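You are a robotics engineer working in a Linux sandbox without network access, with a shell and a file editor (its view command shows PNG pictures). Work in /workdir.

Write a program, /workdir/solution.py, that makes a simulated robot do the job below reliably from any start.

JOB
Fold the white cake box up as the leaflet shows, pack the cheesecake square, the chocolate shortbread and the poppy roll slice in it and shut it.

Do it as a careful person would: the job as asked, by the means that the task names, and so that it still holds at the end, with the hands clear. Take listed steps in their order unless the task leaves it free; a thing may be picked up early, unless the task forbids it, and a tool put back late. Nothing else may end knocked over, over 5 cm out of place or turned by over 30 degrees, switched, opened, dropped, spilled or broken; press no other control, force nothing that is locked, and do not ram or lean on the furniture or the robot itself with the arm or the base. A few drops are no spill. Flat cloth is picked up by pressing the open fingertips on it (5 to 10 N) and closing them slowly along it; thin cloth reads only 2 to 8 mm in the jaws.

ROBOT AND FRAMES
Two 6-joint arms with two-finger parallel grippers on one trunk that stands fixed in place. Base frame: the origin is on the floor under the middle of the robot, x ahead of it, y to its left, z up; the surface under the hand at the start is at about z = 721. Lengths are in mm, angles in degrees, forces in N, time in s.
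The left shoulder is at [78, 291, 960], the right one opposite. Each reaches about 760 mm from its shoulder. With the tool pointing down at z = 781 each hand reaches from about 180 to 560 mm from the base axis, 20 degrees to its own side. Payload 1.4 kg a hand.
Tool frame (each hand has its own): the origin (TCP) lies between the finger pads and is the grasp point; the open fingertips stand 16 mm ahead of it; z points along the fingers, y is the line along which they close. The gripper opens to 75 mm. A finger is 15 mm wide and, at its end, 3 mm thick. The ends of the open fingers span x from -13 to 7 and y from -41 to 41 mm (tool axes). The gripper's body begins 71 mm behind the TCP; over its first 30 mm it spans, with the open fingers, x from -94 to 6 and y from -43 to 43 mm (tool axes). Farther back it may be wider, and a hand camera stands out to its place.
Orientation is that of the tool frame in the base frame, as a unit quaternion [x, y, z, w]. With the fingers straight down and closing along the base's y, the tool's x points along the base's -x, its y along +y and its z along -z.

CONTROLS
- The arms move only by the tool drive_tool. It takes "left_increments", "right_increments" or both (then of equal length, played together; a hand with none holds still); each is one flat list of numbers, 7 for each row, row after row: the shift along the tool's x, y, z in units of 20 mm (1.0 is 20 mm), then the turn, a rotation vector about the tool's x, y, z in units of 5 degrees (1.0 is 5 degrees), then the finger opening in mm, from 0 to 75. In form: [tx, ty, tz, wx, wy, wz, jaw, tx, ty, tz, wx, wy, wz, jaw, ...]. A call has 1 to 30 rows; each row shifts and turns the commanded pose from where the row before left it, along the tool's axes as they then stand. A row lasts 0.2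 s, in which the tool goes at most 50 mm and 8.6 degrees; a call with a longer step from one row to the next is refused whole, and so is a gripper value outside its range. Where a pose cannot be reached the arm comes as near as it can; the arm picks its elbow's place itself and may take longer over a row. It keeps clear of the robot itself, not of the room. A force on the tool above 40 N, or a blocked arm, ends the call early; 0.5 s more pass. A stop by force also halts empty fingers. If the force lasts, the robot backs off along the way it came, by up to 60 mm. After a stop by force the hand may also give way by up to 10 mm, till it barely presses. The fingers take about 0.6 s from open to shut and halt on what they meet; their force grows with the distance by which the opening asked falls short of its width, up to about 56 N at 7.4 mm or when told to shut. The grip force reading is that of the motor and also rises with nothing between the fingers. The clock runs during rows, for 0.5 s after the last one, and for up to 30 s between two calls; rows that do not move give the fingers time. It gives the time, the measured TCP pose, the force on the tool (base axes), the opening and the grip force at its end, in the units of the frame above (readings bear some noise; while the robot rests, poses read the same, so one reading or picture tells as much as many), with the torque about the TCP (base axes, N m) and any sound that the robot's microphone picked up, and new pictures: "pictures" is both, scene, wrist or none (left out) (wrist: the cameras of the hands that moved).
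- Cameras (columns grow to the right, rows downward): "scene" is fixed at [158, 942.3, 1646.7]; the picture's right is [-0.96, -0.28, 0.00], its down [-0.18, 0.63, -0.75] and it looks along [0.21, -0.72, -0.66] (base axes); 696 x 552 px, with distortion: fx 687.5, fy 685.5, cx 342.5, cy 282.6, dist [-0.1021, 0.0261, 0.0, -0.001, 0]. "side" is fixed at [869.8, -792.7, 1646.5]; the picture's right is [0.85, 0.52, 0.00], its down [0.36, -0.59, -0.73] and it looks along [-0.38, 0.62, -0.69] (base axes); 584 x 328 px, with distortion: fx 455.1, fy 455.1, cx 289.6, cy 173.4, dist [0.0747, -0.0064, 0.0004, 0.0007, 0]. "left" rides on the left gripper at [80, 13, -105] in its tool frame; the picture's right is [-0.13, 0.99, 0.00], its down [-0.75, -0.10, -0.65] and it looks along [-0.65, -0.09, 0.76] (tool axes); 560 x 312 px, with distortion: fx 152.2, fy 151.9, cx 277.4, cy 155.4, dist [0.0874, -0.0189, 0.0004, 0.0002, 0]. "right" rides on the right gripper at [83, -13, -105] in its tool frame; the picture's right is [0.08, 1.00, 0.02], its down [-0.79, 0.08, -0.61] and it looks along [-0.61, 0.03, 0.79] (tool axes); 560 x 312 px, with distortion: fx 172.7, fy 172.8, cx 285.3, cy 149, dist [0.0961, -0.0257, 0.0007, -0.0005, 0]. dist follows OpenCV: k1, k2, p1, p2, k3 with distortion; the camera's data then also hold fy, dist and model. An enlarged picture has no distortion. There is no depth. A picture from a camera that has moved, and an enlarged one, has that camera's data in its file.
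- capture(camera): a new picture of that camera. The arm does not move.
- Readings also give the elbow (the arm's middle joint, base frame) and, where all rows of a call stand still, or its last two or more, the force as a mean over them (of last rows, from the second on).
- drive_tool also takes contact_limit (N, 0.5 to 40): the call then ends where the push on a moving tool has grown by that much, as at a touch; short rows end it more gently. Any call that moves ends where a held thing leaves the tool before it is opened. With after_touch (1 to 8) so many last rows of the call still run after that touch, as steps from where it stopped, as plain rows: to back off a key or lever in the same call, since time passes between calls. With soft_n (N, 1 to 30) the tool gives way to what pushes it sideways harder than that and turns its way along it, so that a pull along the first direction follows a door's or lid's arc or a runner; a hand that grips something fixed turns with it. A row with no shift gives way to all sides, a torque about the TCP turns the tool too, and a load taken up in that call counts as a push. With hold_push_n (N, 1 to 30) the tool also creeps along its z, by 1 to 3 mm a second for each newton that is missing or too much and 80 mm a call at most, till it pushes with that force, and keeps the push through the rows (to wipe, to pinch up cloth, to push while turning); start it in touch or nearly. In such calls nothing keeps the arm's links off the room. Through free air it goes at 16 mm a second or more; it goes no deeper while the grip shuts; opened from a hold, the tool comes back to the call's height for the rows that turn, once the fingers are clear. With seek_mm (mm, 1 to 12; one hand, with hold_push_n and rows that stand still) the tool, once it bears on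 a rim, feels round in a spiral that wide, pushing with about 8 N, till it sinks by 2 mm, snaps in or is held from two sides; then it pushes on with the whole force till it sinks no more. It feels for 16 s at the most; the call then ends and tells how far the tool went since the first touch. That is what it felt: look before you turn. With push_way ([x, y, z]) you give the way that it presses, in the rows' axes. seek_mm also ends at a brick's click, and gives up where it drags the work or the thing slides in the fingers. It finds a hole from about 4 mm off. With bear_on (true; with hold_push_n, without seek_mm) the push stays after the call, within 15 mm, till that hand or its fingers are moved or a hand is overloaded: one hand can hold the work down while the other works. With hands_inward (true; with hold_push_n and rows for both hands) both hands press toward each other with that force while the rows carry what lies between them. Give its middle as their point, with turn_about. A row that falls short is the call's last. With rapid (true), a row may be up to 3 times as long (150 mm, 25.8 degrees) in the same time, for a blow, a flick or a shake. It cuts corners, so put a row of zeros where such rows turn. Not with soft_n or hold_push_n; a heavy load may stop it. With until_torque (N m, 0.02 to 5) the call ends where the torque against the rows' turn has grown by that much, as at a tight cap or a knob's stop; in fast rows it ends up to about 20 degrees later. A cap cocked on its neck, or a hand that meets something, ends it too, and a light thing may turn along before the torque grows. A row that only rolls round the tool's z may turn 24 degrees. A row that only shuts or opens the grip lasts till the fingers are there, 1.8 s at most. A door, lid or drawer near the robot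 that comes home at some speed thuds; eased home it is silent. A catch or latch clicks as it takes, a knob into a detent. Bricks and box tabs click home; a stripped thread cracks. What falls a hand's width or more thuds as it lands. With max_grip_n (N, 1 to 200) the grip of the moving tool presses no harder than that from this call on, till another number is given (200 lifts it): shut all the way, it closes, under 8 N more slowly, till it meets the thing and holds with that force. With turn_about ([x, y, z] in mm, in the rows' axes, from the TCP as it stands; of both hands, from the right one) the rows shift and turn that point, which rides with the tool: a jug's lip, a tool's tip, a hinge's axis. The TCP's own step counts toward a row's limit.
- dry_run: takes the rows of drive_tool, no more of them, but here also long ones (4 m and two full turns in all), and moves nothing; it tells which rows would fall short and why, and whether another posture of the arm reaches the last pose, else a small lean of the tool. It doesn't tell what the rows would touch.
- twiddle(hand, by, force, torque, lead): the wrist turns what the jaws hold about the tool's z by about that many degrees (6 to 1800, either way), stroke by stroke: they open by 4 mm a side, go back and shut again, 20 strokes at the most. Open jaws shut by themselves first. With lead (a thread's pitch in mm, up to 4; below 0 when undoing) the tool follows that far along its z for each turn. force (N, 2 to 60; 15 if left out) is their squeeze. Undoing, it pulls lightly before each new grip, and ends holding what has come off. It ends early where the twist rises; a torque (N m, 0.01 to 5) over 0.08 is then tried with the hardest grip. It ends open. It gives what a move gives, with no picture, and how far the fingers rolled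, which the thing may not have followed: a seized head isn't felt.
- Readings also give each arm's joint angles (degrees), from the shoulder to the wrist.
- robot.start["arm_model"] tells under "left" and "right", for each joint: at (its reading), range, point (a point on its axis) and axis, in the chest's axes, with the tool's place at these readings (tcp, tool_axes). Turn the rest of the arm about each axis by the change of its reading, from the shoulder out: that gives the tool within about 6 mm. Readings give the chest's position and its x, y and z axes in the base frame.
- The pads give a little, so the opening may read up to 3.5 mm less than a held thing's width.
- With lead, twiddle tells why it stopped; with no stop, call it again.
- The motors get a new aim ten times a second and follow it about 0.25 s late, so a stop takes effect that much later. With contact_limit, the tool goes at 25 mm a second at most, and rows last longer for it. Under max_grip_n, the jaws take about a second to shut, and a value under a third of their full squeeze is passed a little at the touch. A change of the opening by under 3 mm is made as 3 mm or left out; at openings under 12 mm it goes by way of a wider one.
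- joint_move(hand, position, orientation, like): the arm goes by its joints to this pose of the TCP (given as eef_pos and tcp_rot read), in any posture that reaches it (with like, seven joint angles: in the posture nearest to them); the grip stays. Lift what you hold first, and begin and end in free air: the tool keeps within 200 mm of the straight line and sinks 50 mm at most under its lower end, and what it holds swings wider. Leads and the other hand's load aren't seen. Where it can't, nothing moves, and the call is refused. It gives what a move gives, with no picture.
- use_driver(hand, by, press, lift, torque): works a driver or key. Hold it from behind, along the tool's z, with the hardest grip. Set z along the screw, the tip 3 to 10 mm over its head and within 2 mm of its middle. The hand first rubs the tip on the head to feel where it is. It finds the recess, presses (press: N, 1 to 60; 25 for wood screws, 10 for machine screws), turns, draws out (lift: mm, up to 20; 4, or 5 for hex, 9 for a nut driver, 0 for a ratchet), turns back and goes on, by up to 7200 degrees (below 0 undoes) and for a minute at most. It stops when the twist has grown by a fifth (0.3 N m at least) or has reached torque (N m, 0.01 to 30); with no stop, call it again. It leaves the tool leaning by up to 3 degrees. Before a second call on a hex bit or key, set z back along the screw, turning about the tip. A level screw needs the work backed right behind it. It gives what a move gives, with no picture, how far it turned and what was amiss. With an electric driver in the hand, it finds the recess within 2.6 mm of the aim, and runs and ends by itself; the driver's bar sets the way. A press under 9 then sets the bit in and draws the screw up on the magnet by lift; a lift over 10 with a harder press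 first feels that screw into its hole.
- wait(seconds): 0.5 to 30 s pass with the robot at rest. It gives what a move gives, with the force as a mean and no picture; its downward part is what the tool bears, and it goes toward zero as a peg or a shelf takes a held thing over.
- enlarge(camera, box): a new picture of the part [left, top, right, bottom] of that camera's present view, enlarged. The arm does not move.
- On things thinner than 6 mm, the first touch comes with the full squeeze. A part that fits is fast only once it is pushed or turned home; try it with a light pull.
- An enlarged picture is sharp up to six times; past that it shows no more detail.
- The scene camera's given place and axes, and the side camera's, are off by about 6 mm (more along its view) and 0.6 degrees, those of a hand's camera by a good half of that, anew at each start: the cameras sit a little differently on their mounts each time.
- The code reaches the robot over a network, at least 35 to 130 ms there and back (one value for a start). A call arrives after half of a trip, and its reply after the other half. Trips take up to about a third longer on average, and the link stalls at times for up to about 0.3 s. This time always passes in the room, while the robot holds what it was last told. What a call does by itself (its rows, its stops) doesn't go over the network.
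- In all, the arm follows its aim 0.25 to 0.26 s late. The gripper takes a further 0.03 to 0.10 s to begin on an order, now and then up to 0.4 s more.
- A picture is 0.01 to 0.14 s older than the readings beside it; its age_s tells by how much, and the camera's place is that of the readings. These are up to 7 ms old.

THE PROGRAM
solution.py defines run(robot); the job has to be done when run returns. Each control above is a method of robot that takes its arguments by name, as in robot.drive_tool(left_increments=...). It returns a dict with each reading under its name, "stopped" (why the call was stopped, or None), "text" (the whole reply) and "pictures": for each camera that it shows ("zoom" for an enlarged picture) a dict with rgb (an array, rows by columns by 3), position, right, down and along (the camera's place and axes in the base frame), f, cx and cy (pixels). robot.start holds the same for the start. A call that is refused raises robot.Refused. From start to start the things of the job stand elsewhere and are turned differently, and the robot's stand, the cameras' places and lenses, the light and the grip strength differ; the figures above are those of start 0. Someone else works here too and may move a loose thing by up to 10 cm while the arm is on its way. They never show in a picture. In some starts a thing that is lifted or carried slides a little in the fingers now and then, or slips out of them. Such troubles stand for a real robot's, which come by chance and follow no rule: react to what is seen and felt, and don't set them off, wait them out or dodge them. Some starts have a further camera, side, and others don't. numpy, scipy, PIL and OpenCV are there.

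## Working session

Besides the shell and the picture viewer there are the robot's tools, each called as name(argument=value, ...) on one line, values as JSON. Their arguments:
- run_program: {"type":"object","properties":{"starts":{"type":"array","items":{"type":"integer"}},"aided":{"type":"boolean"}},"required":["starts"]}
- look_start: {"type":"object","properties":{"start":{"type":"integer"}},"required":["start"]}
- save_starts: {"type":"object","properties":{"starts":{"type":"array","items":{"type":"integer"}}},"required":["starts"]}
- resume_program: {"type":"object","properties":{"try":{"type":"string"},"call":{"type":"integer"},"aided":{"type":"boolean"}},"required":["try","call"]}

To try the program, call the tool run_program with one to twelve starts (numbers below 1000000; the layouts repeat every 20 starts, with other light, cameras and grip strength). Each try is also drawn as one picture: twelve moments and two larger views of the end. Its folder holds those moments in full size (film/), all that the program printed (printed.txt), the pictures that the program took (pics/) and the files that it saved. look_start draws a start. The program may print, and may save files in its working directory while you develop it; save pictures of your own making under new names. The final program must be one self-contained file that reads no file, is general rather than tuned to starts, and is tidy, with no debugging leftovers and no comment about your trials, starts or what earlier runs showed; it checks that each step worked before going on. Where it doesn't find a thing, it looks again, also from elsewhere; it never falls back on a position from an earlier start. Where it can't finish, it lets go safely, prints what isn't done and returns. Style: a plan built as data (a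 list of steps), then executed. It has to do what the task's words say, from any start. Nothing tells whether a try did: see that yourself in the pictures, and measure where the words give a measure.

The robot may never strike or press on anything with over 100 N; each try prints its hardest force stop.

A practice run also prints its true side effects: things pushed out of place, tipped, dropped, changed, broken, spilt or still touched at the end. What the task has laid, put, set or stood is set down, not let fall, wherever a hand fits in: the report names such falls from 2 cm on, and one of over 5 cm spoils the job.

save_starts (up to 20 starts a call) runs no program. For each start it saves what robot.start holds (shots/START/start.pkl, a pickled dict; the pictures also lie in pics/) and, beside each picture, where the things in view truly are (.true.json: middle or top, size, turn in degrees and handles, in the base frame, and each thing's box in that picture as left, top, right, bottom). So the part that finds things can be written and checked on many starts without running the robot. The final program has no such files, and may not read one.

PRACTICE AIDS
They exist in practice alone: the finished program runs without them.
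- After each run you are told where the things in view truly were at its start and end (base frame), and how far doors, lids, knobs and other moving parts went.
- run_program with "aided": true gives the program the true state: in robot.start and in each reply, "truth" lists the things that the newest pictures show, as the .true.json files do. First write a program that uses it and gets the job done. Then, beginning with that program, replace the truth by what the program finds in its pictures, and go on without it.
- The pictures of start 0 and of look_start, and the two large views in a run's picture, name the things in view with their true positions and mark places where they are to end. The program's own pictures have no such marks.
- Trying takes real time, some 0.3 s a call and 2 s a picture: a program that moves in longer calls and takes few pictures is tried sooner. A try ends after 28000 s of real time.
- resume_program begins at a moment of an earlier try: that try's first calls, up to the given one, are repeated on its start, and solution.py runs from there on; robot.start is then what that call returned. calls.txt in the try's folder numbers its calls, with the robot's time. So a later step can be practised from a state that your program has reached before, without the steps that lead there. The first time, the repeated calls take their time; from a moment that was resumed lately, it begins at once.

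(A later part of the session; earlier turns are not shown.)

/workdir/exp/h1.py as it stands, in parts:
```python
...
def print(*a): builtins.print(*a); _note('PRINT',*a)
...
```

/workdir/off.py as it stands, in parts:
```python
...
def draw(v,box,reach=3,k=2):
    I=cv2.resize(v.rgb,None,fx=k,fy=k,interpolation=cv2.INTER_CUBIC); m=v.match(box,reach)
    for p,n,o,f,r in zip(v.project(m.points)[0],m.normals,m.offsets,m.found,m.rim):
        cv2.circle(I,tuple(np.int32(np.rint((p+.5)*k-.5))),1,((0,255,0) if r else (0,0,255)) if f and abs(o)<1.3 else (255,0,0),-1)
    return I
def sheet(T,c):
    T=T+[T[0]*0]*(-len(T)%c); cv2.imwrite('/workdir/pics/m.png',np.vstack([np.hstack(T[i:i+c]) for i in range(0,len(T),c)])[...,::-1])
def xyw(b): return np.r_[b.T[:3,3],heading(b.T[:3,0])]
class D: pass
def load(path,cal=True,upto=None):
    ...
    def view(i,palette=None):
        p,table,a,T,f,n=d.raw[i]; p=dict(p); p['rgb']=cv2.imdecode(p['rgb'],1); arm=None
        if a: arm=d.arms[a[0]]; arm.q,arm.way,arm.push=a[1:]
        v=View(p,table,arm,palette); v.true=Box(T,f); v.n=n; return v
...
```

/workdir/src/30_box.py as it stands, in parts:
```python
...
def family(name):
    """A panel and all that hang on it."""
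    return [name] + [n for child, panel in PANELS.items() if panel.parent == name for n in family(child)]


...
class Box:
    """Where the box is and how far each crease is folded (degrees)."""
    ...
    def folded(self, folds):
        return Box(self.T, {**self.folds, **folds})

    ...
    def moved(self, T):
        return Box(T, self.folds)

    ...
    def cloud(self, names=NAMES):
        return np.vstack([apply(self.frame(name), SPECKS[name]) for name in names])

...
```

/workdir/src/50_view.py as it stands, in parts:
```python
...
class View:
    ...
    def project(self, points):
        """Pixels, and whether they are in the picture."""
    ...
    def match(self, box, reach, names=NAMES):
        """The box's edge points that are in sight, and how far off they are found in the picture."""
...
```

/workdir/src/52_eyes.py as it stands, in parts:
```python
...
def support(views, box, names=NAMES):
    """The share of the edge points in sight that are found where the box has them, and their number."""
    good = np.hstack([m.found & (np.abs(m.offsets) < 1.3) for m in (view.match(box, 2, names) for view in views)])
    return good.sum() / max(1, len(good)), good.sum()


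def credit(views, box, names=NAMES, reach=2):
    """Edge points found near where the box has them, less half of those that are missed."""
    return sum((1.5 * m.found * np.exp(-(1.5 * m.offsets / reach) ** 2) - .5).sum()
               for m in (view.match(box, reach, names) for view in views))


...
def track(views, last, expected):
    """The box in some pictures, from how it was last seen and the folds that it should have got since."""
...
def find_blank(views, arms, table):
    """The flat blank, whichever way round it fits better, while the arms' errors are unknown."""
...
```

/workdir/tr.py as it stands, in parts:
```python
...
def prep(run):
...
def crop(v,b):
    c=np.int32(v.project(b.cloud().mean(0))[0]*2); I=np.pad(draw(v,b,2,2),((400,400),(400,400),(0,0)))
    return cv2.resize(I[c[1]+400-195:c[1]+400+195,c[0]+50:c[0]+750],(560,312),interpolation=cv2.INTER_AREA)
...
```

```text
truly, at the start (base frame, mm): white cake box middle [285.0, 33.0, 718.0], turned 175.0 degrees; cheesecake square middle [354.0, -326.0, 729.0], turned 157.0 degrees; white cake box inside top [285.0, 32.0, 719.0], turned 175.0 degrees; chocolate shortbread middle [449.0, -127.0, 729.0], turned 170.0 degrees; poppy roll slice middle [483.0, 89.0, 727.0], turned -56.0 degrees; white cake box front wall middle [296.0, 148.0, 718.0], turned to -0.0 degrees (shut 90.0, open 0.0); white cake box right side middle [173.0, 44.0, 718.0], turned to 0.0 degrees (shut 90.0, open 0.0); white cake box wall top middle [299.0, 176.0, 718.0], turned to -0.0 degrees (shut 90.0, open 0.0); white cake box right front ear middle [185.0, 160.0, 718.0], turned to -0.0 degrees (shut 90.0, open 0.0); white cake box left side middle [397.0, 22.0, 718.0], turned to 0.0 degrees (shut 90.0, open 0.0);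 white cake box back wall middle [274.0, -82.0, 718.0], turned to -0.0 degrees (shut 90.0, open 0.0); white cake box inner wall middle [301.0, 204.0, 718.0], turned to -0.0 degrees (shut 90.0, open 0.0); white cake box left front ear middle [407.0, 138.0, 718.0], turned to -0.0 degrees (shut 90.0, open 0.0); white cake box right back ear middle [163.0, -71.0, 718.0], turned to 0.0 degrees (shut 90.0, open 0.0); white cake box left back ear middle [385.0, -92.0, 718.0], turned to 0.0 degrees (shut 90.0, open 0.0); white cake box lid middle [263.0, -194.0, 718.0], turned to 0.0 degrees (shut 90.0, open 0.0)
truly, at the end (base frame, mm): white cake box middle [349.0, 158.0, 718.0], turned 172.0 degrees; cheesecake square middle [380.0, 117.0, 731.0], turned 172.0 degrees; white cake box inside top [348.0, 157.0, 719.0], turned 172.0 degrees; chocolate shortbread middle [317.0, 124.0, 729.0], turned 174.0 degrees; poppy roll slice middle [488.0, 87.0, 727.0], turned -53.0 degrees; white cake box wall top middle [361.0, 245.0, 771.0], turned to 87.4 degrees (shut 90.0, open 0.0); white cake box front wall middle [361.0, 247.0, 745.0], turned to 89.5 degrees (shut 90.0, open 0.0); white cake box inner wall middle [360.0, 242.0, 745.0], turned to 91.8 degrees (shut 90.0, open 0.0); white cake box right side middle [263.0, 170.0, 745.0], turned to 89.6 degrees (shut 90.0, open 0.0); white cake box left front ear middle [417.0, 237.0, 744.0], turned to 89.6 degrees (shut 90.0, open 0.0); white cake box lid flap middle [305.0, -159.0, 752.0], turned to 66.5 degrees (shut 90.0, open 0.0); white cake box left side middle [434.0, 146.0, 745.0], turned to 90.5 degrees (shut 90.0, open 0.0); white cake box right back ear middle [279.0, 81.0, 744.0], turned to 92.0 degrees (shut 90.0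, open 0.0); white cake box right lid wing middle [238.0, -59.0, 745.0], turned to 97.3 degrees (shut 90.0, open 0.0); white cake box lid middle [318.0, -67.0, 725.0], turned to 4.1 degrees (shut 90.0, open 0.0); white cake box left lid wing middle [396.0, -80.0, 745.0], turned to 97.3 degrees (shut 90.0, open 0.0)
truly, parts that move: white cake box front wall turns from 90 (shut) to 0 (open) degrees: -0 at the start, -0 to 90.3 on the way, 89.5 at the end; white cake box right side turns from 90 (shut) to 0 (open) degrees: 0 at the start, 0 to 148.4 on the way, 89.6 at the end; white cake box wall top turns from 90 (shut) to 0 (open) degrees: -0 at the start, -0 to 101.3 on the way, 87.4 at the end; white cake box right front ear turns from 90 (shut) to 0 (open) degrees: -0 at the start, -17.2 to 159.4 on the way, 89.6 at the end; white cake box left side turns from 90 (shut) to 0 (open) degrees: 0 at the start, 0 to 151 on the way, 90.5 at the end; white cake box back wall turns from 90 (shut) to 0 (open) degrees: -0 at the start, -21.6 to 31.7 on the way, -0 at the end; white cake box inner wall turns from 90 (shut) to 0 (open) degrees: -0 at the start, -0 to 108.2 on the way, 91.8 at the end; white cake box left front ear turns from 90 (shut) to 0 (open) degrees: -0 at the start, -23.4 to 160.1 on the way, 89.6 at the end
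Trouble on trying to pack the poppy roll slice: the poppy roll slice has moved
Trouble on trying to pack the poppy roll slice: stopped in row 5 (left hand): the held thing left the tool; the commanded pose is now the measured one
Trouble on trying to pack the poppy roll slice: stopped in row 5 (left hand): the held thing left the tool; the commanded pose is now the measured one
Trouble on trying to pack the poppy roll slice: stopped in row 5 (left hand): the held thing left the tool; the commanded pose is now the measured one
Trouble on trying to pack the poppy roll slice: stopped in row 5 (left hand): the held thing left the tool; the commanded pose is now the measured one
Trouble on trying to pack the poppy roll slice: stopped in row 5 (left hand): the held thing left the tool; the commanded pose is now the measured one
Trouble on trying to pack the poppy roll slice: stopped in row 5 (left hand): the held thing left the tool; the commanded pose is now the measured one
Trouble on trying to pack the poppy roll slice: stopped in row 4 (left hand): the held thing left the tool; the commanded pose is now the measured one
Trouble on trying to pack the poppy roll slice: stopped in row 5 (left hand): the held thing left the tool; the commanded pose is now the measured one
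Trouble on trying to pack the poppy roll slice: stopped in row 5 (left hand): the held thing left the tool; the commanded pose is now the measured one
Stopped, since 10 tries to pack the poppy roll slice have failed. Not done: pack the poppy roll slice; shut the lid

start 197: the program ran to its end; ended at 1281 s after 796 calls; force stops 1, the hardest at 40 N; side effects: none; picture: runs/071_start197/film.png
truly, at the start (base frame, mm): white cake box middle [394.0, 118.0, 723.0], turned -176.0 degrees; cheesecake square middle [617.0, 192.0, 736.0], turned 112.0 degrees; white cake box inside top [394.0, 117.0, 724.0], turned -176.0 degrees; chocolate shortbread middle [591.0, 285.0, 733.0], turned 96.0 degrees; poppy roll slice middle [621.0, -96.0, 733.0], turned 0.0 degrees; white cake box right back ear middle [290.0, -4.0, 723.0], turned to 0.0 degrees (shut 90.0, open 0.0); white cake box wall top middle [384.0, 262.0, 723.0], turned to -0.0 degrees (shut 90.0, open 0.0); white cake box front wall middle [386.0, 234.0, 723.0], turned to -0.0 degrees (shut 90.0, open 0.0); white cake box inner wall middle [382.0, 290.0, 723.0], turned to -0.0 degrees (shut 90.0, open 0.0); white cake box right front ear middle [274.0, 227.0, 723.0], turned to -0.0 degrees (shut 90.0, open 0.0); white cake box right lid wing middle [307.0, -120.0, 723.0], turned to 0.0 degrees (shut 90.0, open 0.0); white cake box back wall middle [402.0, 3.0, 723.0], turned to -0.0 degrees (shut 90.0, open 0.0); white cake box right side middle [282.0, 111.0, 723.0], turned to 0.0 degrees (shut 90.0, open 0.0); white cake box left front ear middle [497.0, 242.0, 723.0], turned to -0.0 degrees (shut 90.0, open 0.0); white cake box lid middle [409.0, -109.0, 723.0], turned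 to 0.0 degrees (shut 90.0, open 0.0); white cake box left side middle [505.0, 126.0, 723.0], turned to 0.0 degrees (shut 90.0, open 0.0)
truly, at the end (base frame, mm): white cake box middle [357.0, 123.0, 723.0], turned -177.0 degrees; cheesecake square middle [396.0, 91.0, 736.0], turned 92.0 degrees; white cake box inside top [357.0, 122.0, 724.0], turned -177.0 degrees; chocolate shortbread middle [323.0, 84.0, 735.0], turned 94.0 degrees; poppy roll slice middle [354.0, 153.0, 735.0], turned 59.0 degrees; white cake box wall top middle [352.0, 210.0, 775.0], turned to 88.4 degrees (shut 90.0, open 0.0); white cake box right front ear middle [295.0, 207.0, 749.0], turned to 89.6 degrees (shut 90.0, open 0.0); white cake box front wall middle [351.0, 213.0, 749.0], turned to 89.5 degrees (shut 90.0, open 0.0); white cake box inner wall middle [352.0, 208.0, 750.0], turned to 90.8 degrees (shut 90.0, open 0.0); white cake box lid flap middle [352.0, 204.0, 751.0], turned to 86.8 degrees (shut 90.0, open 0.0); white cake box left front ear middle [408.0, 214.0, 749.0], turned to 89.6 degrees (shut 90.0, open 0.0); fork middle [379.0, -491.0, 769.0], turned 6.0 degrees; white cake box right lid wing middle [277.0, 116.0, 753.0], turned to 97.4 degrees (shut 90.0, open 0.0); white cake box right side middle [271.0, 118.0, 749.0], turned to 90.7 degrees (shut 90.0, open 0.0); white cake box lid middle [357.0, 117.0, 774.0], turned to 93.1 degrees (shut 90.0, open 0.0); white cake box left lid wing middle [437.0, 126.0, 753.0], turned to 96.8 degrees (shut 90.0, open 0.0)
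truly, parts that move: white cake box right back ear turns from 90 (shut) to 0 (open) degrees: 0 at the start, -15 to 158.8 on the way, 89.5 at the end; white cake box wall top turns from 90 (shut) to 0 (open) degrees: -0 at the start, -0 to 101.2 on the way, 88.4 at the end; white cake box front wall turns from 90 (shut) to 0 (open) degrees: -0 at the start, -0 to 90.3 on the way, 89.5 at the end; white cake box inner wall turns from 90 (shut) to 0 (open) degrees: -0 at the start, -0 to 106.6 on the way, 90.8 at the end; white cake box right front ear turns from 90 (shut) to 0 (open) degrees: -0 at the start, -15 to 159.7 on the way, 89.6 at the end; white cake box right lid wing turns from 90 (shut) to 0 (open) degrees: 0 at the start, 0 to 166.6 on the way, 97.4 at the end; white cake box back wall turns from 90 (shut) to 0 (open) degrees: -0 at the start, -5.3 to 90.5 on the way, 87.8 at the end; white cake box right side turns from 90 (shut) to 0 (open) degrees: 0 at the start, 0 to 144.6 on the way, 90.7 at the end
Trouble on trying to prise the far wing off the table: stopped in row 16 (right hand): the force on the tool passed its limit at 40 N (the readings are from after the stop); the commanded pose is now the measured one
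The box is folded, packed and shut.
```

```bash
cd /workdir; ./lg 071_start188 0 260 | cut -c1-330; ./lg 071_start190 | cut -c1-330
```

```text
071_start188
#0 find blank cal [430.5 156.8 713.5 -33.5] [cheesecake square chocolate shortbread poppy roll slice] #59 box[427,169,712]y-31t0 |
#59 prise far side table move 7.7 [370. 131. -0.] #72 box[402,154,712]y-26t0 |[-0.8 -2.2 0.2] merit 9.7 [(L (0.75 1 20))] #90 box[398,155,712]y-25t0 sF=6 |sF+4
#90 prise far side table merit 11.1 [(L (0.75 1 20))] #94 |sF+4 #108 box[392,157,712]y-24t0 sF=27 |
#108 stand far side up [(L (0 1 20))] #122 box[395,163,712]y-24t0 sF=70 feN=1 fw=1 |
#122 crease far side square [(L (0 1 0))] #135 box[384,165,712]y-22t0 sF=87 feF=-2 beF=-3 fw=0 |feF-9
#135 prise near side table share 43.3 268 #139 |feF-9 beF-4 move 3 [428. 148. -18.] #148 box[422,162,712]y-16t0 |feF-9 beF-4 [(L (-0.3 1 20))] #153 |feF-9 beF-4 #166 box[429,160,712]y-17t0 sN=11 |feF-9 beF-4
#166 prise near side table merit 8.7 [(L (0.3 1 27))] #170 |feF-9 beF-4 #183 box[440,155,712]y-18t0 sN=30 |[-1. -2.6 0.1]feF-8
#183 stand near side up merit 10.4 [(L (0.75 1 27))] #187 |feF-8 #197 box[445,146,712]y-19t0 sF=86 sN=68 beN=-1 |sN+24 feF-8
#197 turn far front ear in #202 |[-0.5 -2.5 0. ]sN+25 feF-8 move 4.3 [370. 130. -0.] #211 box[374,146,712]y2t0 |[ 2.4 -2.4 -0.2]sN+25 feF-7 [(L (19 186 -1 0)) (R ((0 -115) 240 -45))] #217 |sN+24 feF-6 #232 box[375,146,712]y2t0 sF=87 feF=94 |sN+24
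#232 turn near front ear in [(L (17 12 -1 0)) (R ((0 -115) 180 -15))] #237 |sN+24 #252 box[374,147,712]y1t0 sN=69 feF=93 feN=94 wt=1 |sN+23 feN+4
#252 roll front wall over ears [(L (180 0)) (R (far side -30 -0.8 -1))] #257 |sN+23 feN+4
071_start190
#0 find blank cal [378.3 165.9 717.4 -16.7] [cheesecake square chocolate shortbread poppy roll slice] #62 box[365,168,718]y-16t0 |
#62 prise far side table [(L (0.75 -1 20))] #80 box[358,169,718]y-15t0 sF=2 |
#80 prise far side table [(L (0.75 -1 20))] #97 box[355,169,718]y-14t0 sF=15 |
#97 prise far side table [(L (0.75 -1 20))] #114 box[352,169,718]y-14t0 sF=34 |
#114 stand far side up [(L (0.55 -1 20))] #128 box[358,168,718]y-12t0 sF=70 |
#128 crease far side square [(L (0 1 0))] #133 |[ 2.7 0.4 -0.2] #142 box[357,167,718]y-12t0 sF=89 feF=-9 beF=-9 |
#142 prise near side table [(L (0 1 20))] #160 box[370,163,718]y-14t0 |
#160 prise near side table [(L (0 1 20))] #177 box[384,159,718]y-17t0 |
#177 prise near side table [(L (0 1 20))] #194 box[397,154,718]y-19t0 |
#194 prise near side table [(L (0 1 20))] #211 box[410,149,718]y-21t0 |
#211 prise near side table [(L (0 1 20))] #228 box[421,147,718]y-23t0 |
#228 prise near side table [(L (0 1 20))] #245 box[426,141,718]y-25t0 sN=1 |
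#245 prise near side table [(L (0 1 20))] #262 sN=0 |
#262 prise near side table [(L (0 1 20))] #282 box[426,138,719]y-26t0 sN=13 |
#282 prise near side table merit 8.9 [(L (-0.75 -1 27))] #303 box[426,139,719]y-26t0 sN=28 |
#303 stand near side up merit 11 [(L (-0.75 -1 27))] #317 box[428,143,719]y-26t0 sN=55 feN=-1 fw=1 wt=1 |[ 2.4 0.1 -0.3]sN-5
#317 stand near side up merit 11 [(L (-0.75 -1 27))] gone [poppy roll slice] found poppy roll slice [ 462.2 -207.5 717.4] #321 |[ 2.6 -0.5 -0.4]sN-5 #331 box[429,143,719]y-26t0 sN=59 |[2.6 2.1 0.2]sN-4
#331 stand near side up merit 10.8 [(L (-0.75 -1 27))] #335 |[2.5 1.7 0.1]sN-4 #345 box[429,145,719]y-26t0 sN=60 |[2.6 1.2 0.5]sN-4
#345 stand near side up merit 10.8 [(L (-0.75 -1 27))] #349 |[3.3 1.3 0.4]sN-4 #359 box[429,147,718]y-26t0 |[3.1 0.9 0.4]sN-4 PRINT Stopped since 4 tries to stand near side up have failed. Not done: stand near side up; crease near side square; turn far front ear in; turn near front ear in; roll front wall over ears; turn far
END 360 box[429,147,718]y-26t0 sF=89 sN=60 feF=-9 feN=-1 beF=-9 fw=1 wt=1 t532
```

```bash
cd /workdir && cat tr.py | cut -c1-220; cat t10.py | cut -c1-200; cat seepics.py | cut -c1-200; cat off.py | cut -c1-200
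```

```text
from off import *
AB=dict(zip(NAMES,'base fw wt iw bw lid fl sF feF beF wF sN feN beN wN'.split()))
def prep(run):
    d=load(glob.glob(f'runs/{run}')[0],True,0); n0=d.looks[0][0][0]; S=[d.view(i) for i in range(n0)]
    cam=lambda v:v.arm.name if v.arm else v.rgb.shape
    d.pal={c:np.median([v.palette for v in S if cam(v)==c],0) for c in map(cam,S)}
    fit(S,Box(*d.looks[0][1:3]),{},(18,12,8,5,3,2),list(d.arms.values())); d.sc={cam(v):v.T for v in S if not v.arm}
    for h in HANDS: d.arms[h].errors=d.errors[h]
    def views(ids):
        V=[]
        for i in ids:
            a=d.raw[i][2]; c=a[0] if a else S[0].rgb.shape; v=d.view(i,d.pal[c]); V.append(v)
            if not a: v.T=v.given=d.sc[c]
        t=V[-1].true
        return V,t.moved(d.G@pose(t.T[:3,3]*[1,1,0],t.T[:3,:3]))
    d.get=views; d.S=S
    return d
SHOW=[]; PICS=[]
def crop(v,b):
    c=np.int32(v.project(b.cloud().mean(0))[0]*2); I=np.pad(draw(v,b,2,2),((400,400),(400,400),(0,0)))
    return cv2.resize(I[c[1]+400-195:c[1]+400+195,c[0]+50:c[0]+750],(560,312),interpolation=cv2.INTER_AREA)
def one(run):
    d=prep(run); folds=FLAT.folds; o=run+': '; E=[]; Sh=[]; t0=time.process_time()
    for ids,T,f,ex,n in d.looks:
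        V,t=d.get(ids); ex=dict(ex or {})
        for k in list(ex):
            if 'side' in k and ex[k]>80: ex={**dict.fromkeys(family(k),-9),**ex}
        if f['inner wall']>80: folds={**folds,**LATCHED}
        b=track(V,Box(T,folds),ex); folds=b.folds
        if n in SHOW: PICS.extend([draw(v,b,2,1) for v in V[:2]]+[crop(V[2],b)])
        e=(xyw(b)-xyw(t))[[0,1,3]]; E.append(e); s=support(V,b); Sh.append(s[0])
        w=(str(e) if (abs(e)>[2.5,2.5,1.5]).any() else '')+''.join('%s%+d'%(AB[k],b.folds[k]-t.folds[k]) for k in NAMES if abs(b.folds[k]-t.folds[k])>(4 if k in (ex or {}) else 7))
        if w or s[0]<.55: o+='#%d(%.2f)%s '%(n,s[0],w)
    return o[:700]+f' | mean {np.mean(E,0)} sd {np.std(E,0)} share {np.percentile(Sh,[0,10,50])*100} cpu {(time.process_time()-t0)/len(E):.1f}'
if __name__=='__main__':
    from multiprocessing import Pool
    cv2.setNumThreads(1)
    for s in Pool(2).imap(one,[p[5:] for a in sys.argv[1:] for p in sorted(glob.glob(f'runs/{a}'))]): print(s,flush=True)
from off import *
import os
def one(run):
  try:
    d=load('runs/'+run,False,0); n0=d.looks[0][0][0] if getattr(d,'looks',None) else len(d.raw); arms=list(d.arms.values())
    k=4+sum(r[5]<=4 for r in d.raw[:4] if r[5]<=4); S=[d.view(i) for i in range(k)]
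    fixed=[v for v in S if not v.arm]; G0=[v.given for v in fixed]
    b=find_blank(S,arms,721.); T1=[v.T for v in fixed]; o=[[round(support([v],b)[0]*100) for v in fixed]]
    S+=[d.view(i) for i in range(k,n0)]; E=[a.errors for a in arms]
    sh=[]
    for v in fixed:
        s=b.T@inv(search([v],b,[0],60).T); v.given=s@v.T; sh.append(round(float(np.linalg.norm(s[:3,3]))))
    b2=fit(S,b,{},(12,8,5,3,2,2),arms)[0]; o.append([round(support([v],b2)[0]*100) for v in fixed])
    off=[round(float(np.linalg.norm(apply(v.T@inv(g),b.T[:3,3])-b.T[:3,3]))) for v,g in zip(fixed,G0)]
    return f"{run[9:]}:{o[0][0]}>{o[1][0]} s{sh[0]} d{off[0]}"+(f" side{o[0][1]}>{o[1][1]} s{sh[1]}" if len(fixed)>1 and (o[1][1]<75 or sh[1]>9) else '')
  except Exception as e: return run+repr(e)[:60]
from multiprocessing import Pool
cv2.setNumThreads(1)
R=[r for r in sorted(os.listdir('runs')) if r[:3] in('049','057','059','060','063','064','067','069')][::-1]
for s in Pool(2).imap(one,R): print(s,end=' | ',flush=True)
import sys,pickle,cv2,numpy as np
# seepics.py run cols call call ... : raw pictures taken at those calls
d=pickle.load(open(f'runs/{sys.argv[1]}/d.pkl','rb')); cols=int(sys.argv[2]); P=[]
for n in sys.argv[3:]:
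    for v in d['views']:
        if v[5]==int(n):
            I=cv2.imdecode(v[0]['rgb'],1)[...,::-1]
            if v[2] is None: I=cv2.resize(I[130:390,60:527],(560,312),interpolation=cv2.INTER_CUBIC) if I.shape[0]>400 else cv2.resize(I,(560,312))
            I=cv2.resize(I,(560,312)).copy(); cv2.putText(I,n,(5,20),0,.6,(0,0,255),2); P.append(I)
while len(P)%cols: P.append(0*P[0])
cv2.imwrite('pics/m.png',np.vstack([np.hstack(P[i:i+cols]) for i in range(0,len(P),cols)]))
import glob,pickle,sys
def note(*a): pass
exec(''.join(open(f).read() for f in sorted(glob.glob('/workdir/src/*.py'))))
np.set_printoptions(precision=1,suppress=True,linewidth=200)
def start(n): return pickle.load(open(f'/workdir/shots/{n}/start.pkl','rb'))
import json,time
def things(n): return {t['name']:t for f in glob.glob(f'/workdir/shots/{n}/pics/*true.json') for t in json.load(open(f))['things']}
def draw(v,box,reach=3,k=2):
    I=cv2.resize(v.rgb,None,fx=k,fy=k,interpolation=cv2.INTER_CUBIC); m=v.match(box,reach)
    for p,n,o,f,r in zip(v.project(m.points)[0],m.normals,m.offsets,m.found,m.rim):
        cv2.circle(I,tuple(np.int32(np.rint((p+.5)*k-.5))),1,((0,255,0) if r else (0,0,255)) if f and abs(o)<1.3 else (255,0,0),-1)
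    return I
def sheet(T,c):
    T=T+[T[0]*0]*(-len(T)%c); cv2.imwrite('/workdir/pics/m.png',np.vstack([np.hstack(T[i:i+c]) for i in range(0,len(T),c)])[...,::-1])
def xyw(b): return np.r_[b.T[:3,3],heading(b.T[:3,0])]
class D: pass
def load(path,cal=True,upto=None):
    d=D(); d.__dict__.update(pickle.load(open(path+'/d.pkl','rb'))); d.arms={h:Arm(d.start,h) for h in HANDS}; d.raw=d.views
    if cal:
        for h in HANDS: d.arms[h].errors=d.errors[h]
    def view(i,palette=None):
        p,table,a,T,f,n=d.raw[i]; p=dict(p); p['rgb']=cv2.imdecode(p['rgb'],1); arm=None
        if a: arm=d.arms[a[0]]; arm.q,arm.way,arm.push=a[1:]
        v=View(p,table,arm,palette); v.true=Box(T,f); v.n=n; return v
    d.view=view; d.views=[view(i) for i in range(len(d.raw))[:upto]]
    return d
import zlib
def restore(n,ck=None):
    ck=pickle.loads(zlib.decompress(ck or open(f'/workdir/ck/{n}','rb').read()))
    class R: pass
    R.start=dict(start(n),pictures={}); rig=Rig(R); eyes=Eyes(rig)
    for h,x in rig.arms.items(): x.__dict__.update(ck['arms'][h])
    rig.room=Room(ck['table'],np.float32(ck['depth'])); eyes.heights=ck['heights']; eyes.believe(Box(*ck['box'])); eyes.pastries={k:Pastry(*p) for k,p in ck['pastries'].items()}; eyes.furnish()
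    return rig,eyes
def topview(rig,eyes,k=2):
    H=(rig.room.distances==0).sum(2)*8.; I=np.zeros(H.shape+(3,),np.uint8); I[:]=(90,130,220); I[rig.room.depth<0]=60; I[footprint(eyes.box.cloud())]+=30
    I[H>0]=np.c_[np.full((H>0).sum(),255),np.clip(255-H[H>0]*2.2,0,255),0*H[H>0]]
    return I
def flip(I,k=2): return cv2.resize(I[::-1,::-1],None,fx=k,fy=k,interpolation=0)
```

```bash
cd /workdir && cat > t12.py <<'E'
from off import *
d=load('runs/071_start187',False,0); arms=list(d.arms.values())
print([(r[5],r[2] and r[2][0]) for r in d.raw])
k=4+sum(r[5]<=4 for r in d.raw[:4] if r[5]<=4); S=[d.view(i) for i in range(k)]
b=find_blank(S,arms,721.); print(xyw(b),xyw(S[0].true),[(round(support([v],b)[0],2),len(v.match(b,2).points)) for v in S]); print([np.round(np.array(v.palette)*100) for v in S]); print([a.errors for a in arms])
sheet([cv2.resize(draw(v,b,2,1),(560,312)) for v in S],3)
E
python3 t12.py
```

```text
[(1, None), (2, 'right'), (3, 'left'), (4, None), (7, 'right'), (9, 'right'), (11, 'left'), (13, 'left'), (16, None), (17, 'right'), (18, 'left'), (19, None), (22, 'right'), (24, 'right'), (26, 'left'), (28, 'left'), (31, None), (32, 'right'), (33, 'left'), (34, None), (37, 'left'), (39, 'left'), (41, 'right'), (43, 'right'), (46, None), (47, 'right'), (48, 'left'), (49, None), (52, 'left'), (54, 'left'), (56, 'right'), (58, 'right')]
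[344.8 247.4 724.    2.7] [356. 236. 721.   2.] [(np.float64(1.0), 309), (np.float64(0.45), 295), (np.float64(0.99), 308), (np.float64(0.78), 278), (np.float64(0.23), 291), (np.float64(0.17), 255), (np.float64(0.99), 290), (np.float64(0.97), 276)]
[array([530.,  -6.,  14.], dtype=float32), array([557.,  -4.,  18.], dtype=float32), array([539., -16.,   2.], dtype=float32), array([529.,  -4.,  14.], dtype=float32), array([557.,  -1.,  19.], dtype=float32), array([557.,  -0.,  19.], dtype=float32), array([536., -18.,   0.], dtype=float32), array([535., -16.,   2.], dtype=float32)]
[array([-1.1, -1. , -0.1,  3.6,  1.5,  1.1,  3. ,  1.2, -3.4, -0.2, -0.7, -0.1,  0.1,  0. ,  0.3, -0.3]), array([-0.6, -2.2,  0.8,  0.7, -0.4, -2.7,  0.3, -3.5, -0.4, -0.2,  0.2,  0.1,  0.1,  0. ,  0.3, -0.3])]
```

View /workdir/pics/m.png

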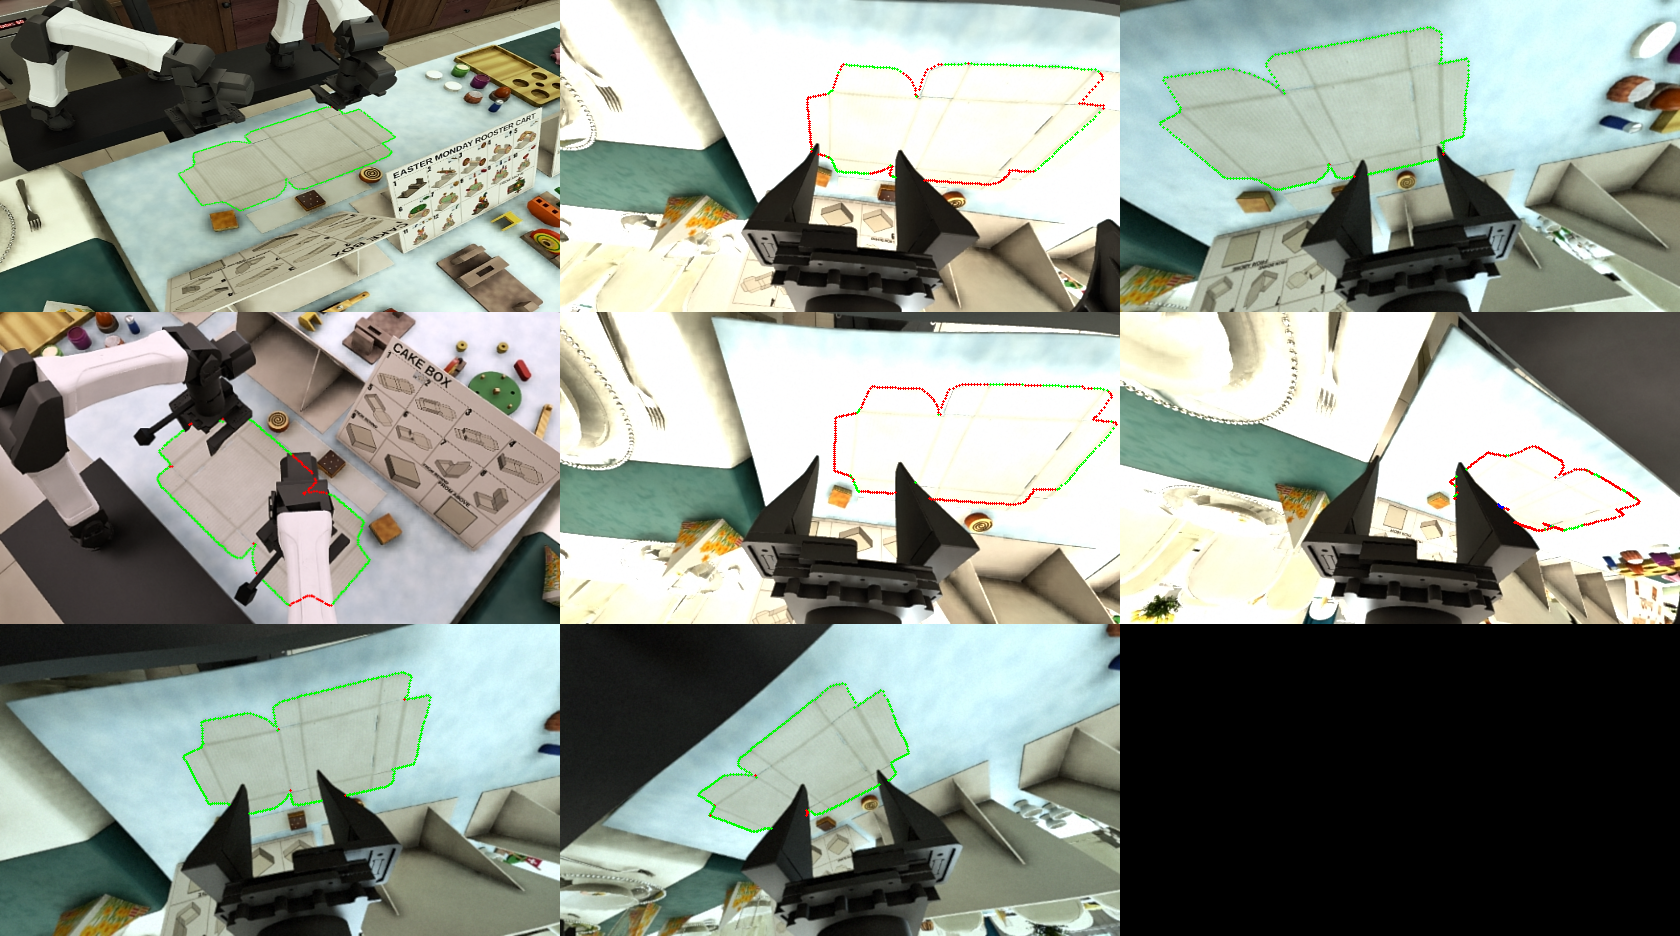

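```bash
cd /workdir; cat > t13.py <<'E'
from off import *
import os
o=[]
for r in sorted(os.listdir('runs')):
    if r[:3] not in('049','056','057','059','060','063','064','067','069','071'): continue
    try: d=load('runs/'+r,False,0)
    except Exception as e: continue
    for i in range(4):
        if d.raw[i][5]>4: continue
        v=d.view(i); px,seen=v.project(v.true.cloud(['base','lid'])); px=np.int32(px[seen]); c=v.rgb[px[:,1],px[:,0]]
        c=c[c.min(1)>90]
        if len(c)<10: continue
        o.append((np.percentile(c.min(1),60),r[9:],v.arm.name[0] if v.arm else 'sc'[v.rgb.shape[0]<400],np.percentile(c,60,0)))
o.sort(key=lambda t:-t[0]); print(len(o)); print(' '.join(f'{b}{c}{np.int32(e)}' for a,b,c,e in o[:16])); print(' '.join(f'{b}{c}{np.int32(e)}' for a,b,c,e in o[-6:]))
d=load('runs/071_start187',False,0); P=[]
for i in (1,4):
    v=d.view(i); I=v.rgb[30:230,200:560].astype(np.float32)
    P.append(cv2.resize(np.uint8(np.clip((I-215)*6.3,0,255)),None,fx=2,fy=2,interpolation=cv2.INTER_CUBIC))
sheet(P,2)
E
python3 t13.py
```

```text
344
175l[255 255 255] 187r[255 255 249] 35c[241 244 239] 30r[235 224 218] 36r[248 228 216] 145r[220 232 216] 23c[219 229 215] 74s[222 229 213] 39r[212 214 217] 106l[219 220 207] 25l[226 206 212] 175r[224 210 205] 23s[229 228 204] 30c[221 215 204] 30l[225 218 203] 72r[207 203 204]
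56r[158 143 117] 69l[162 136 116] 38r[137 132 114] 119r[131 113 115] 56c[140 125 110] 154l[146 119  99]
```

View /workdir/pics/m.png

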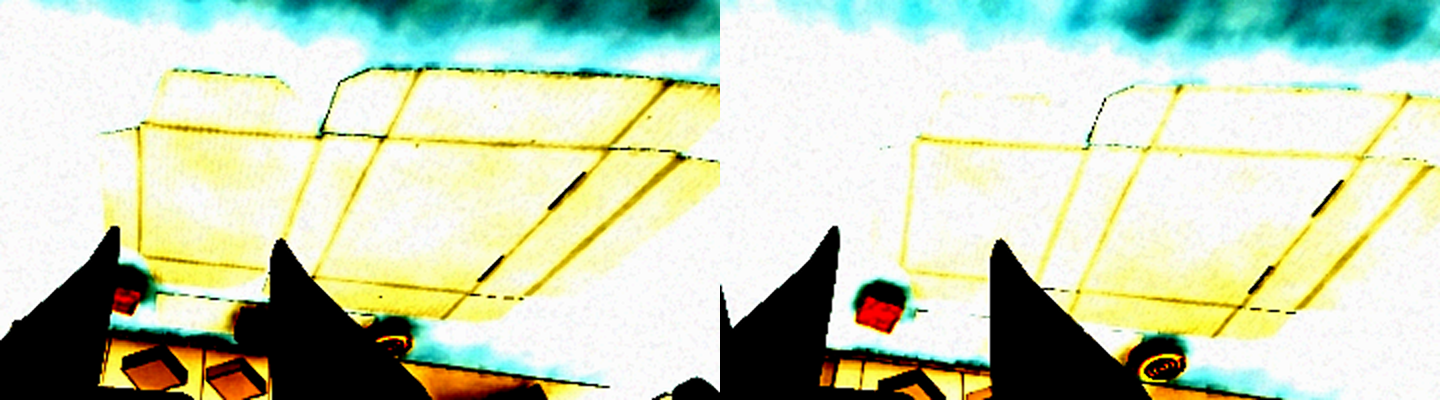

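```bash
cd /workdir && cat > t14.py <<'E'
from tr import *
d=prep('069_start175')
L=[v for v in d.S if v.arm and v.arm.name=='left']
b=Box(*d.looks[0][1:3])
print([round(support([v],b)[0],2) for v in L], d.pal['left'])
P=[draw(v,b,2,1) for v in L[1::3]][:4]
for ids,T,f,ex,n in d.looks[8::9][:5]:
    V,t=d.get(ids); P.append(draw(V[0],t,2,1))
sheet(P,3)
E
python3 t14.py
```

```text
[np.float64(0.94), np.float64(0.97), np.float64(0.8), np.float64(0.67), np.float64(0.92), np.float64(0.96), np.float64(0.63), np.float64(0.89), np.float64(0.91), np.float64(0.26), np.float64(0.65), np.float64(0.92), np.float64(0.96)] [ 5.6 -0.1  0. ]
```

View /workdir/pics/m.png

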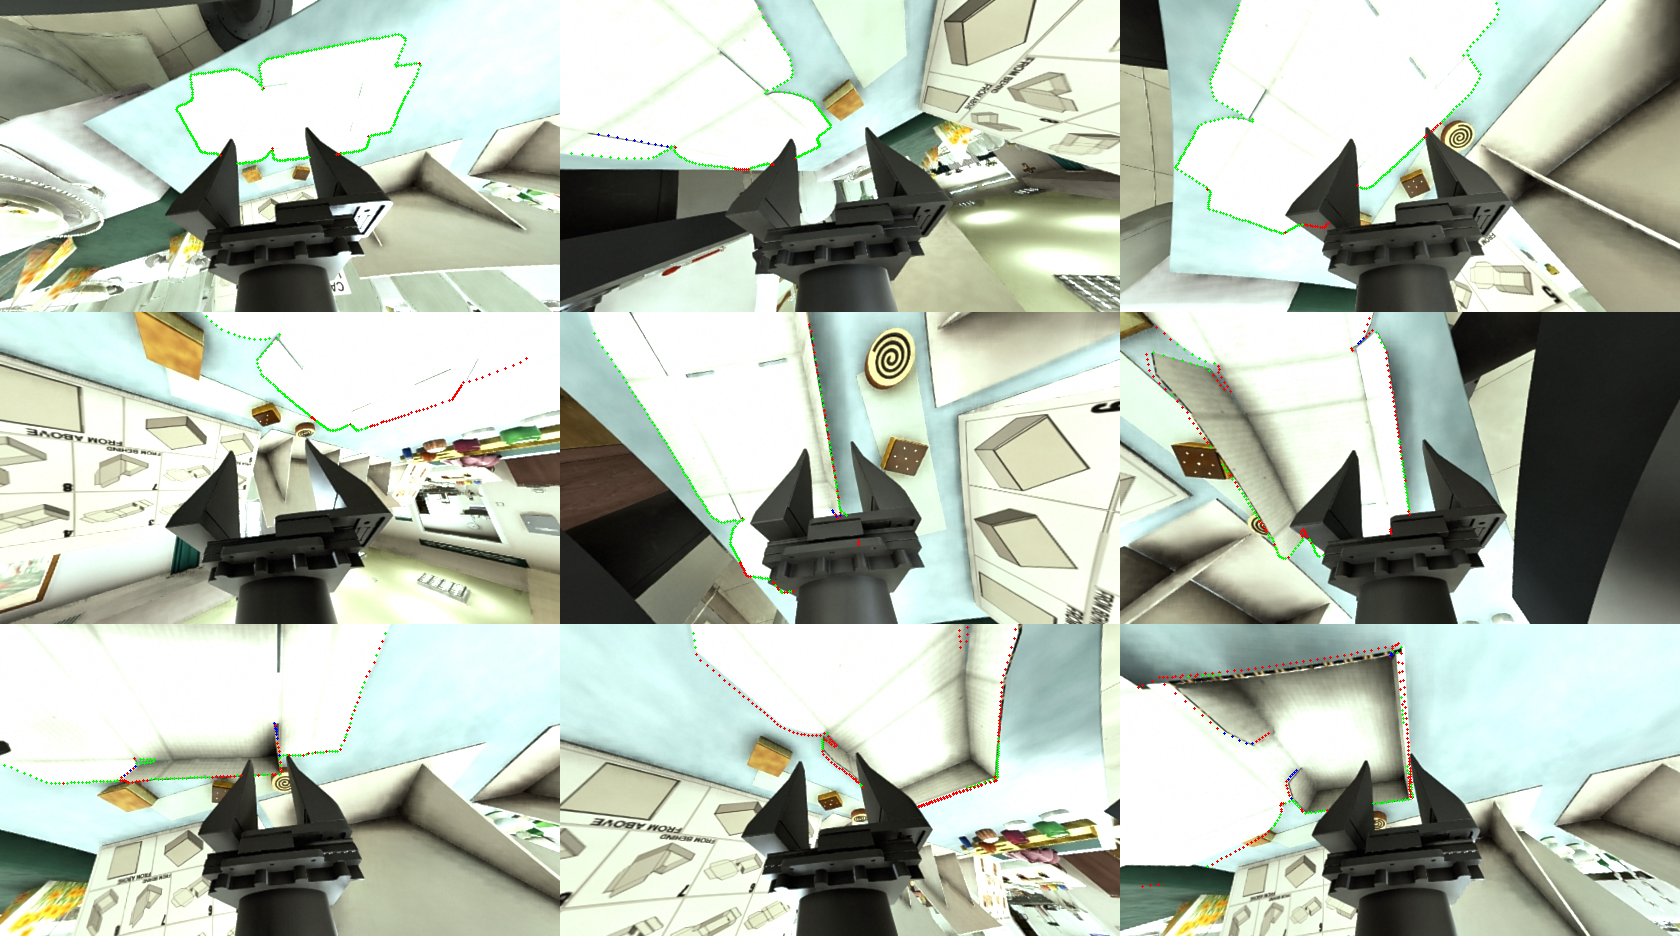

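```bash
cd /workdir && cat > t15.py <<'E'
from tr import *
d=prep('071_start188'); P=[]
for ids,T,f,ex,n in d.looks:
    if not 190<n<260: continue
    V,t=d.get(ids); b=track(V,Box(T,f),ex or {})
    print(n,round(b.folds['near side']),round(t.folds['near side']),[' '.join('%d'%credit([v],t.folded({'near side':a}).moved(b.T),family('near side'),3) for a in (56,62,68,74,80,86,92,98)) for v in V])
    if n in(197,217): P+=[draw(v,b,2,1) for v in V[:2]]+[crop(V[2],b)]
sheet(P,3)
E
python3 t15.py
```

```text
197 93 68 ['0 2 -6 -14 17 33 22 30', '19 46 9 -23 -18 22 39 38', '-29 -22 -18 -26 -17 -8 -17 -33']
202 94 68 ['-17 -12 36 -18 -25 -25 -8 34', '1 42 34 -8 -25 -22 8 22', '-23 -22 -22 -21 -18 -16 -16 -34']
211 94 68 ['-11 -1 3 -20 -22 -25 31 20', '10 0 -12 -1 -23 -31 -38 -47', '-35 -35 -35 -34 -49 -51 -50 -48']
217 93 68 ['-15 -17 -17 -17 -16 -16 -15 -15', '-31 -26 -2 -34 -29 -30 -33 -24', '-1 14 -9 -20 70 50 39 29']
232 93 68 ['0 0 0 0 0 0 0 0', '-25 -21 -9 -33 -23 -27 -24 -4', '-1 13 -7 -20 72 57 35 26']
237 93 68 ['-4 -2 9 -10 -7 0 20 6', '0 0 0 0 -5 34 4 4', '5 8 -15 -12 52 39 17 19']
252 92 69 ['5 20 37 21 -15 -18 -23 -26', '-5 2 6 -6 -14 19 12 10', '1 13 9 0 32 42 13 15']
257 92 69 ['5 -11 52 -19 -34 -31 -6 -18', '-31 -27 -19 -27 -21 -26 -30 -31', '-14 -12 -18 -18 -1 6 -8 -11']
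```

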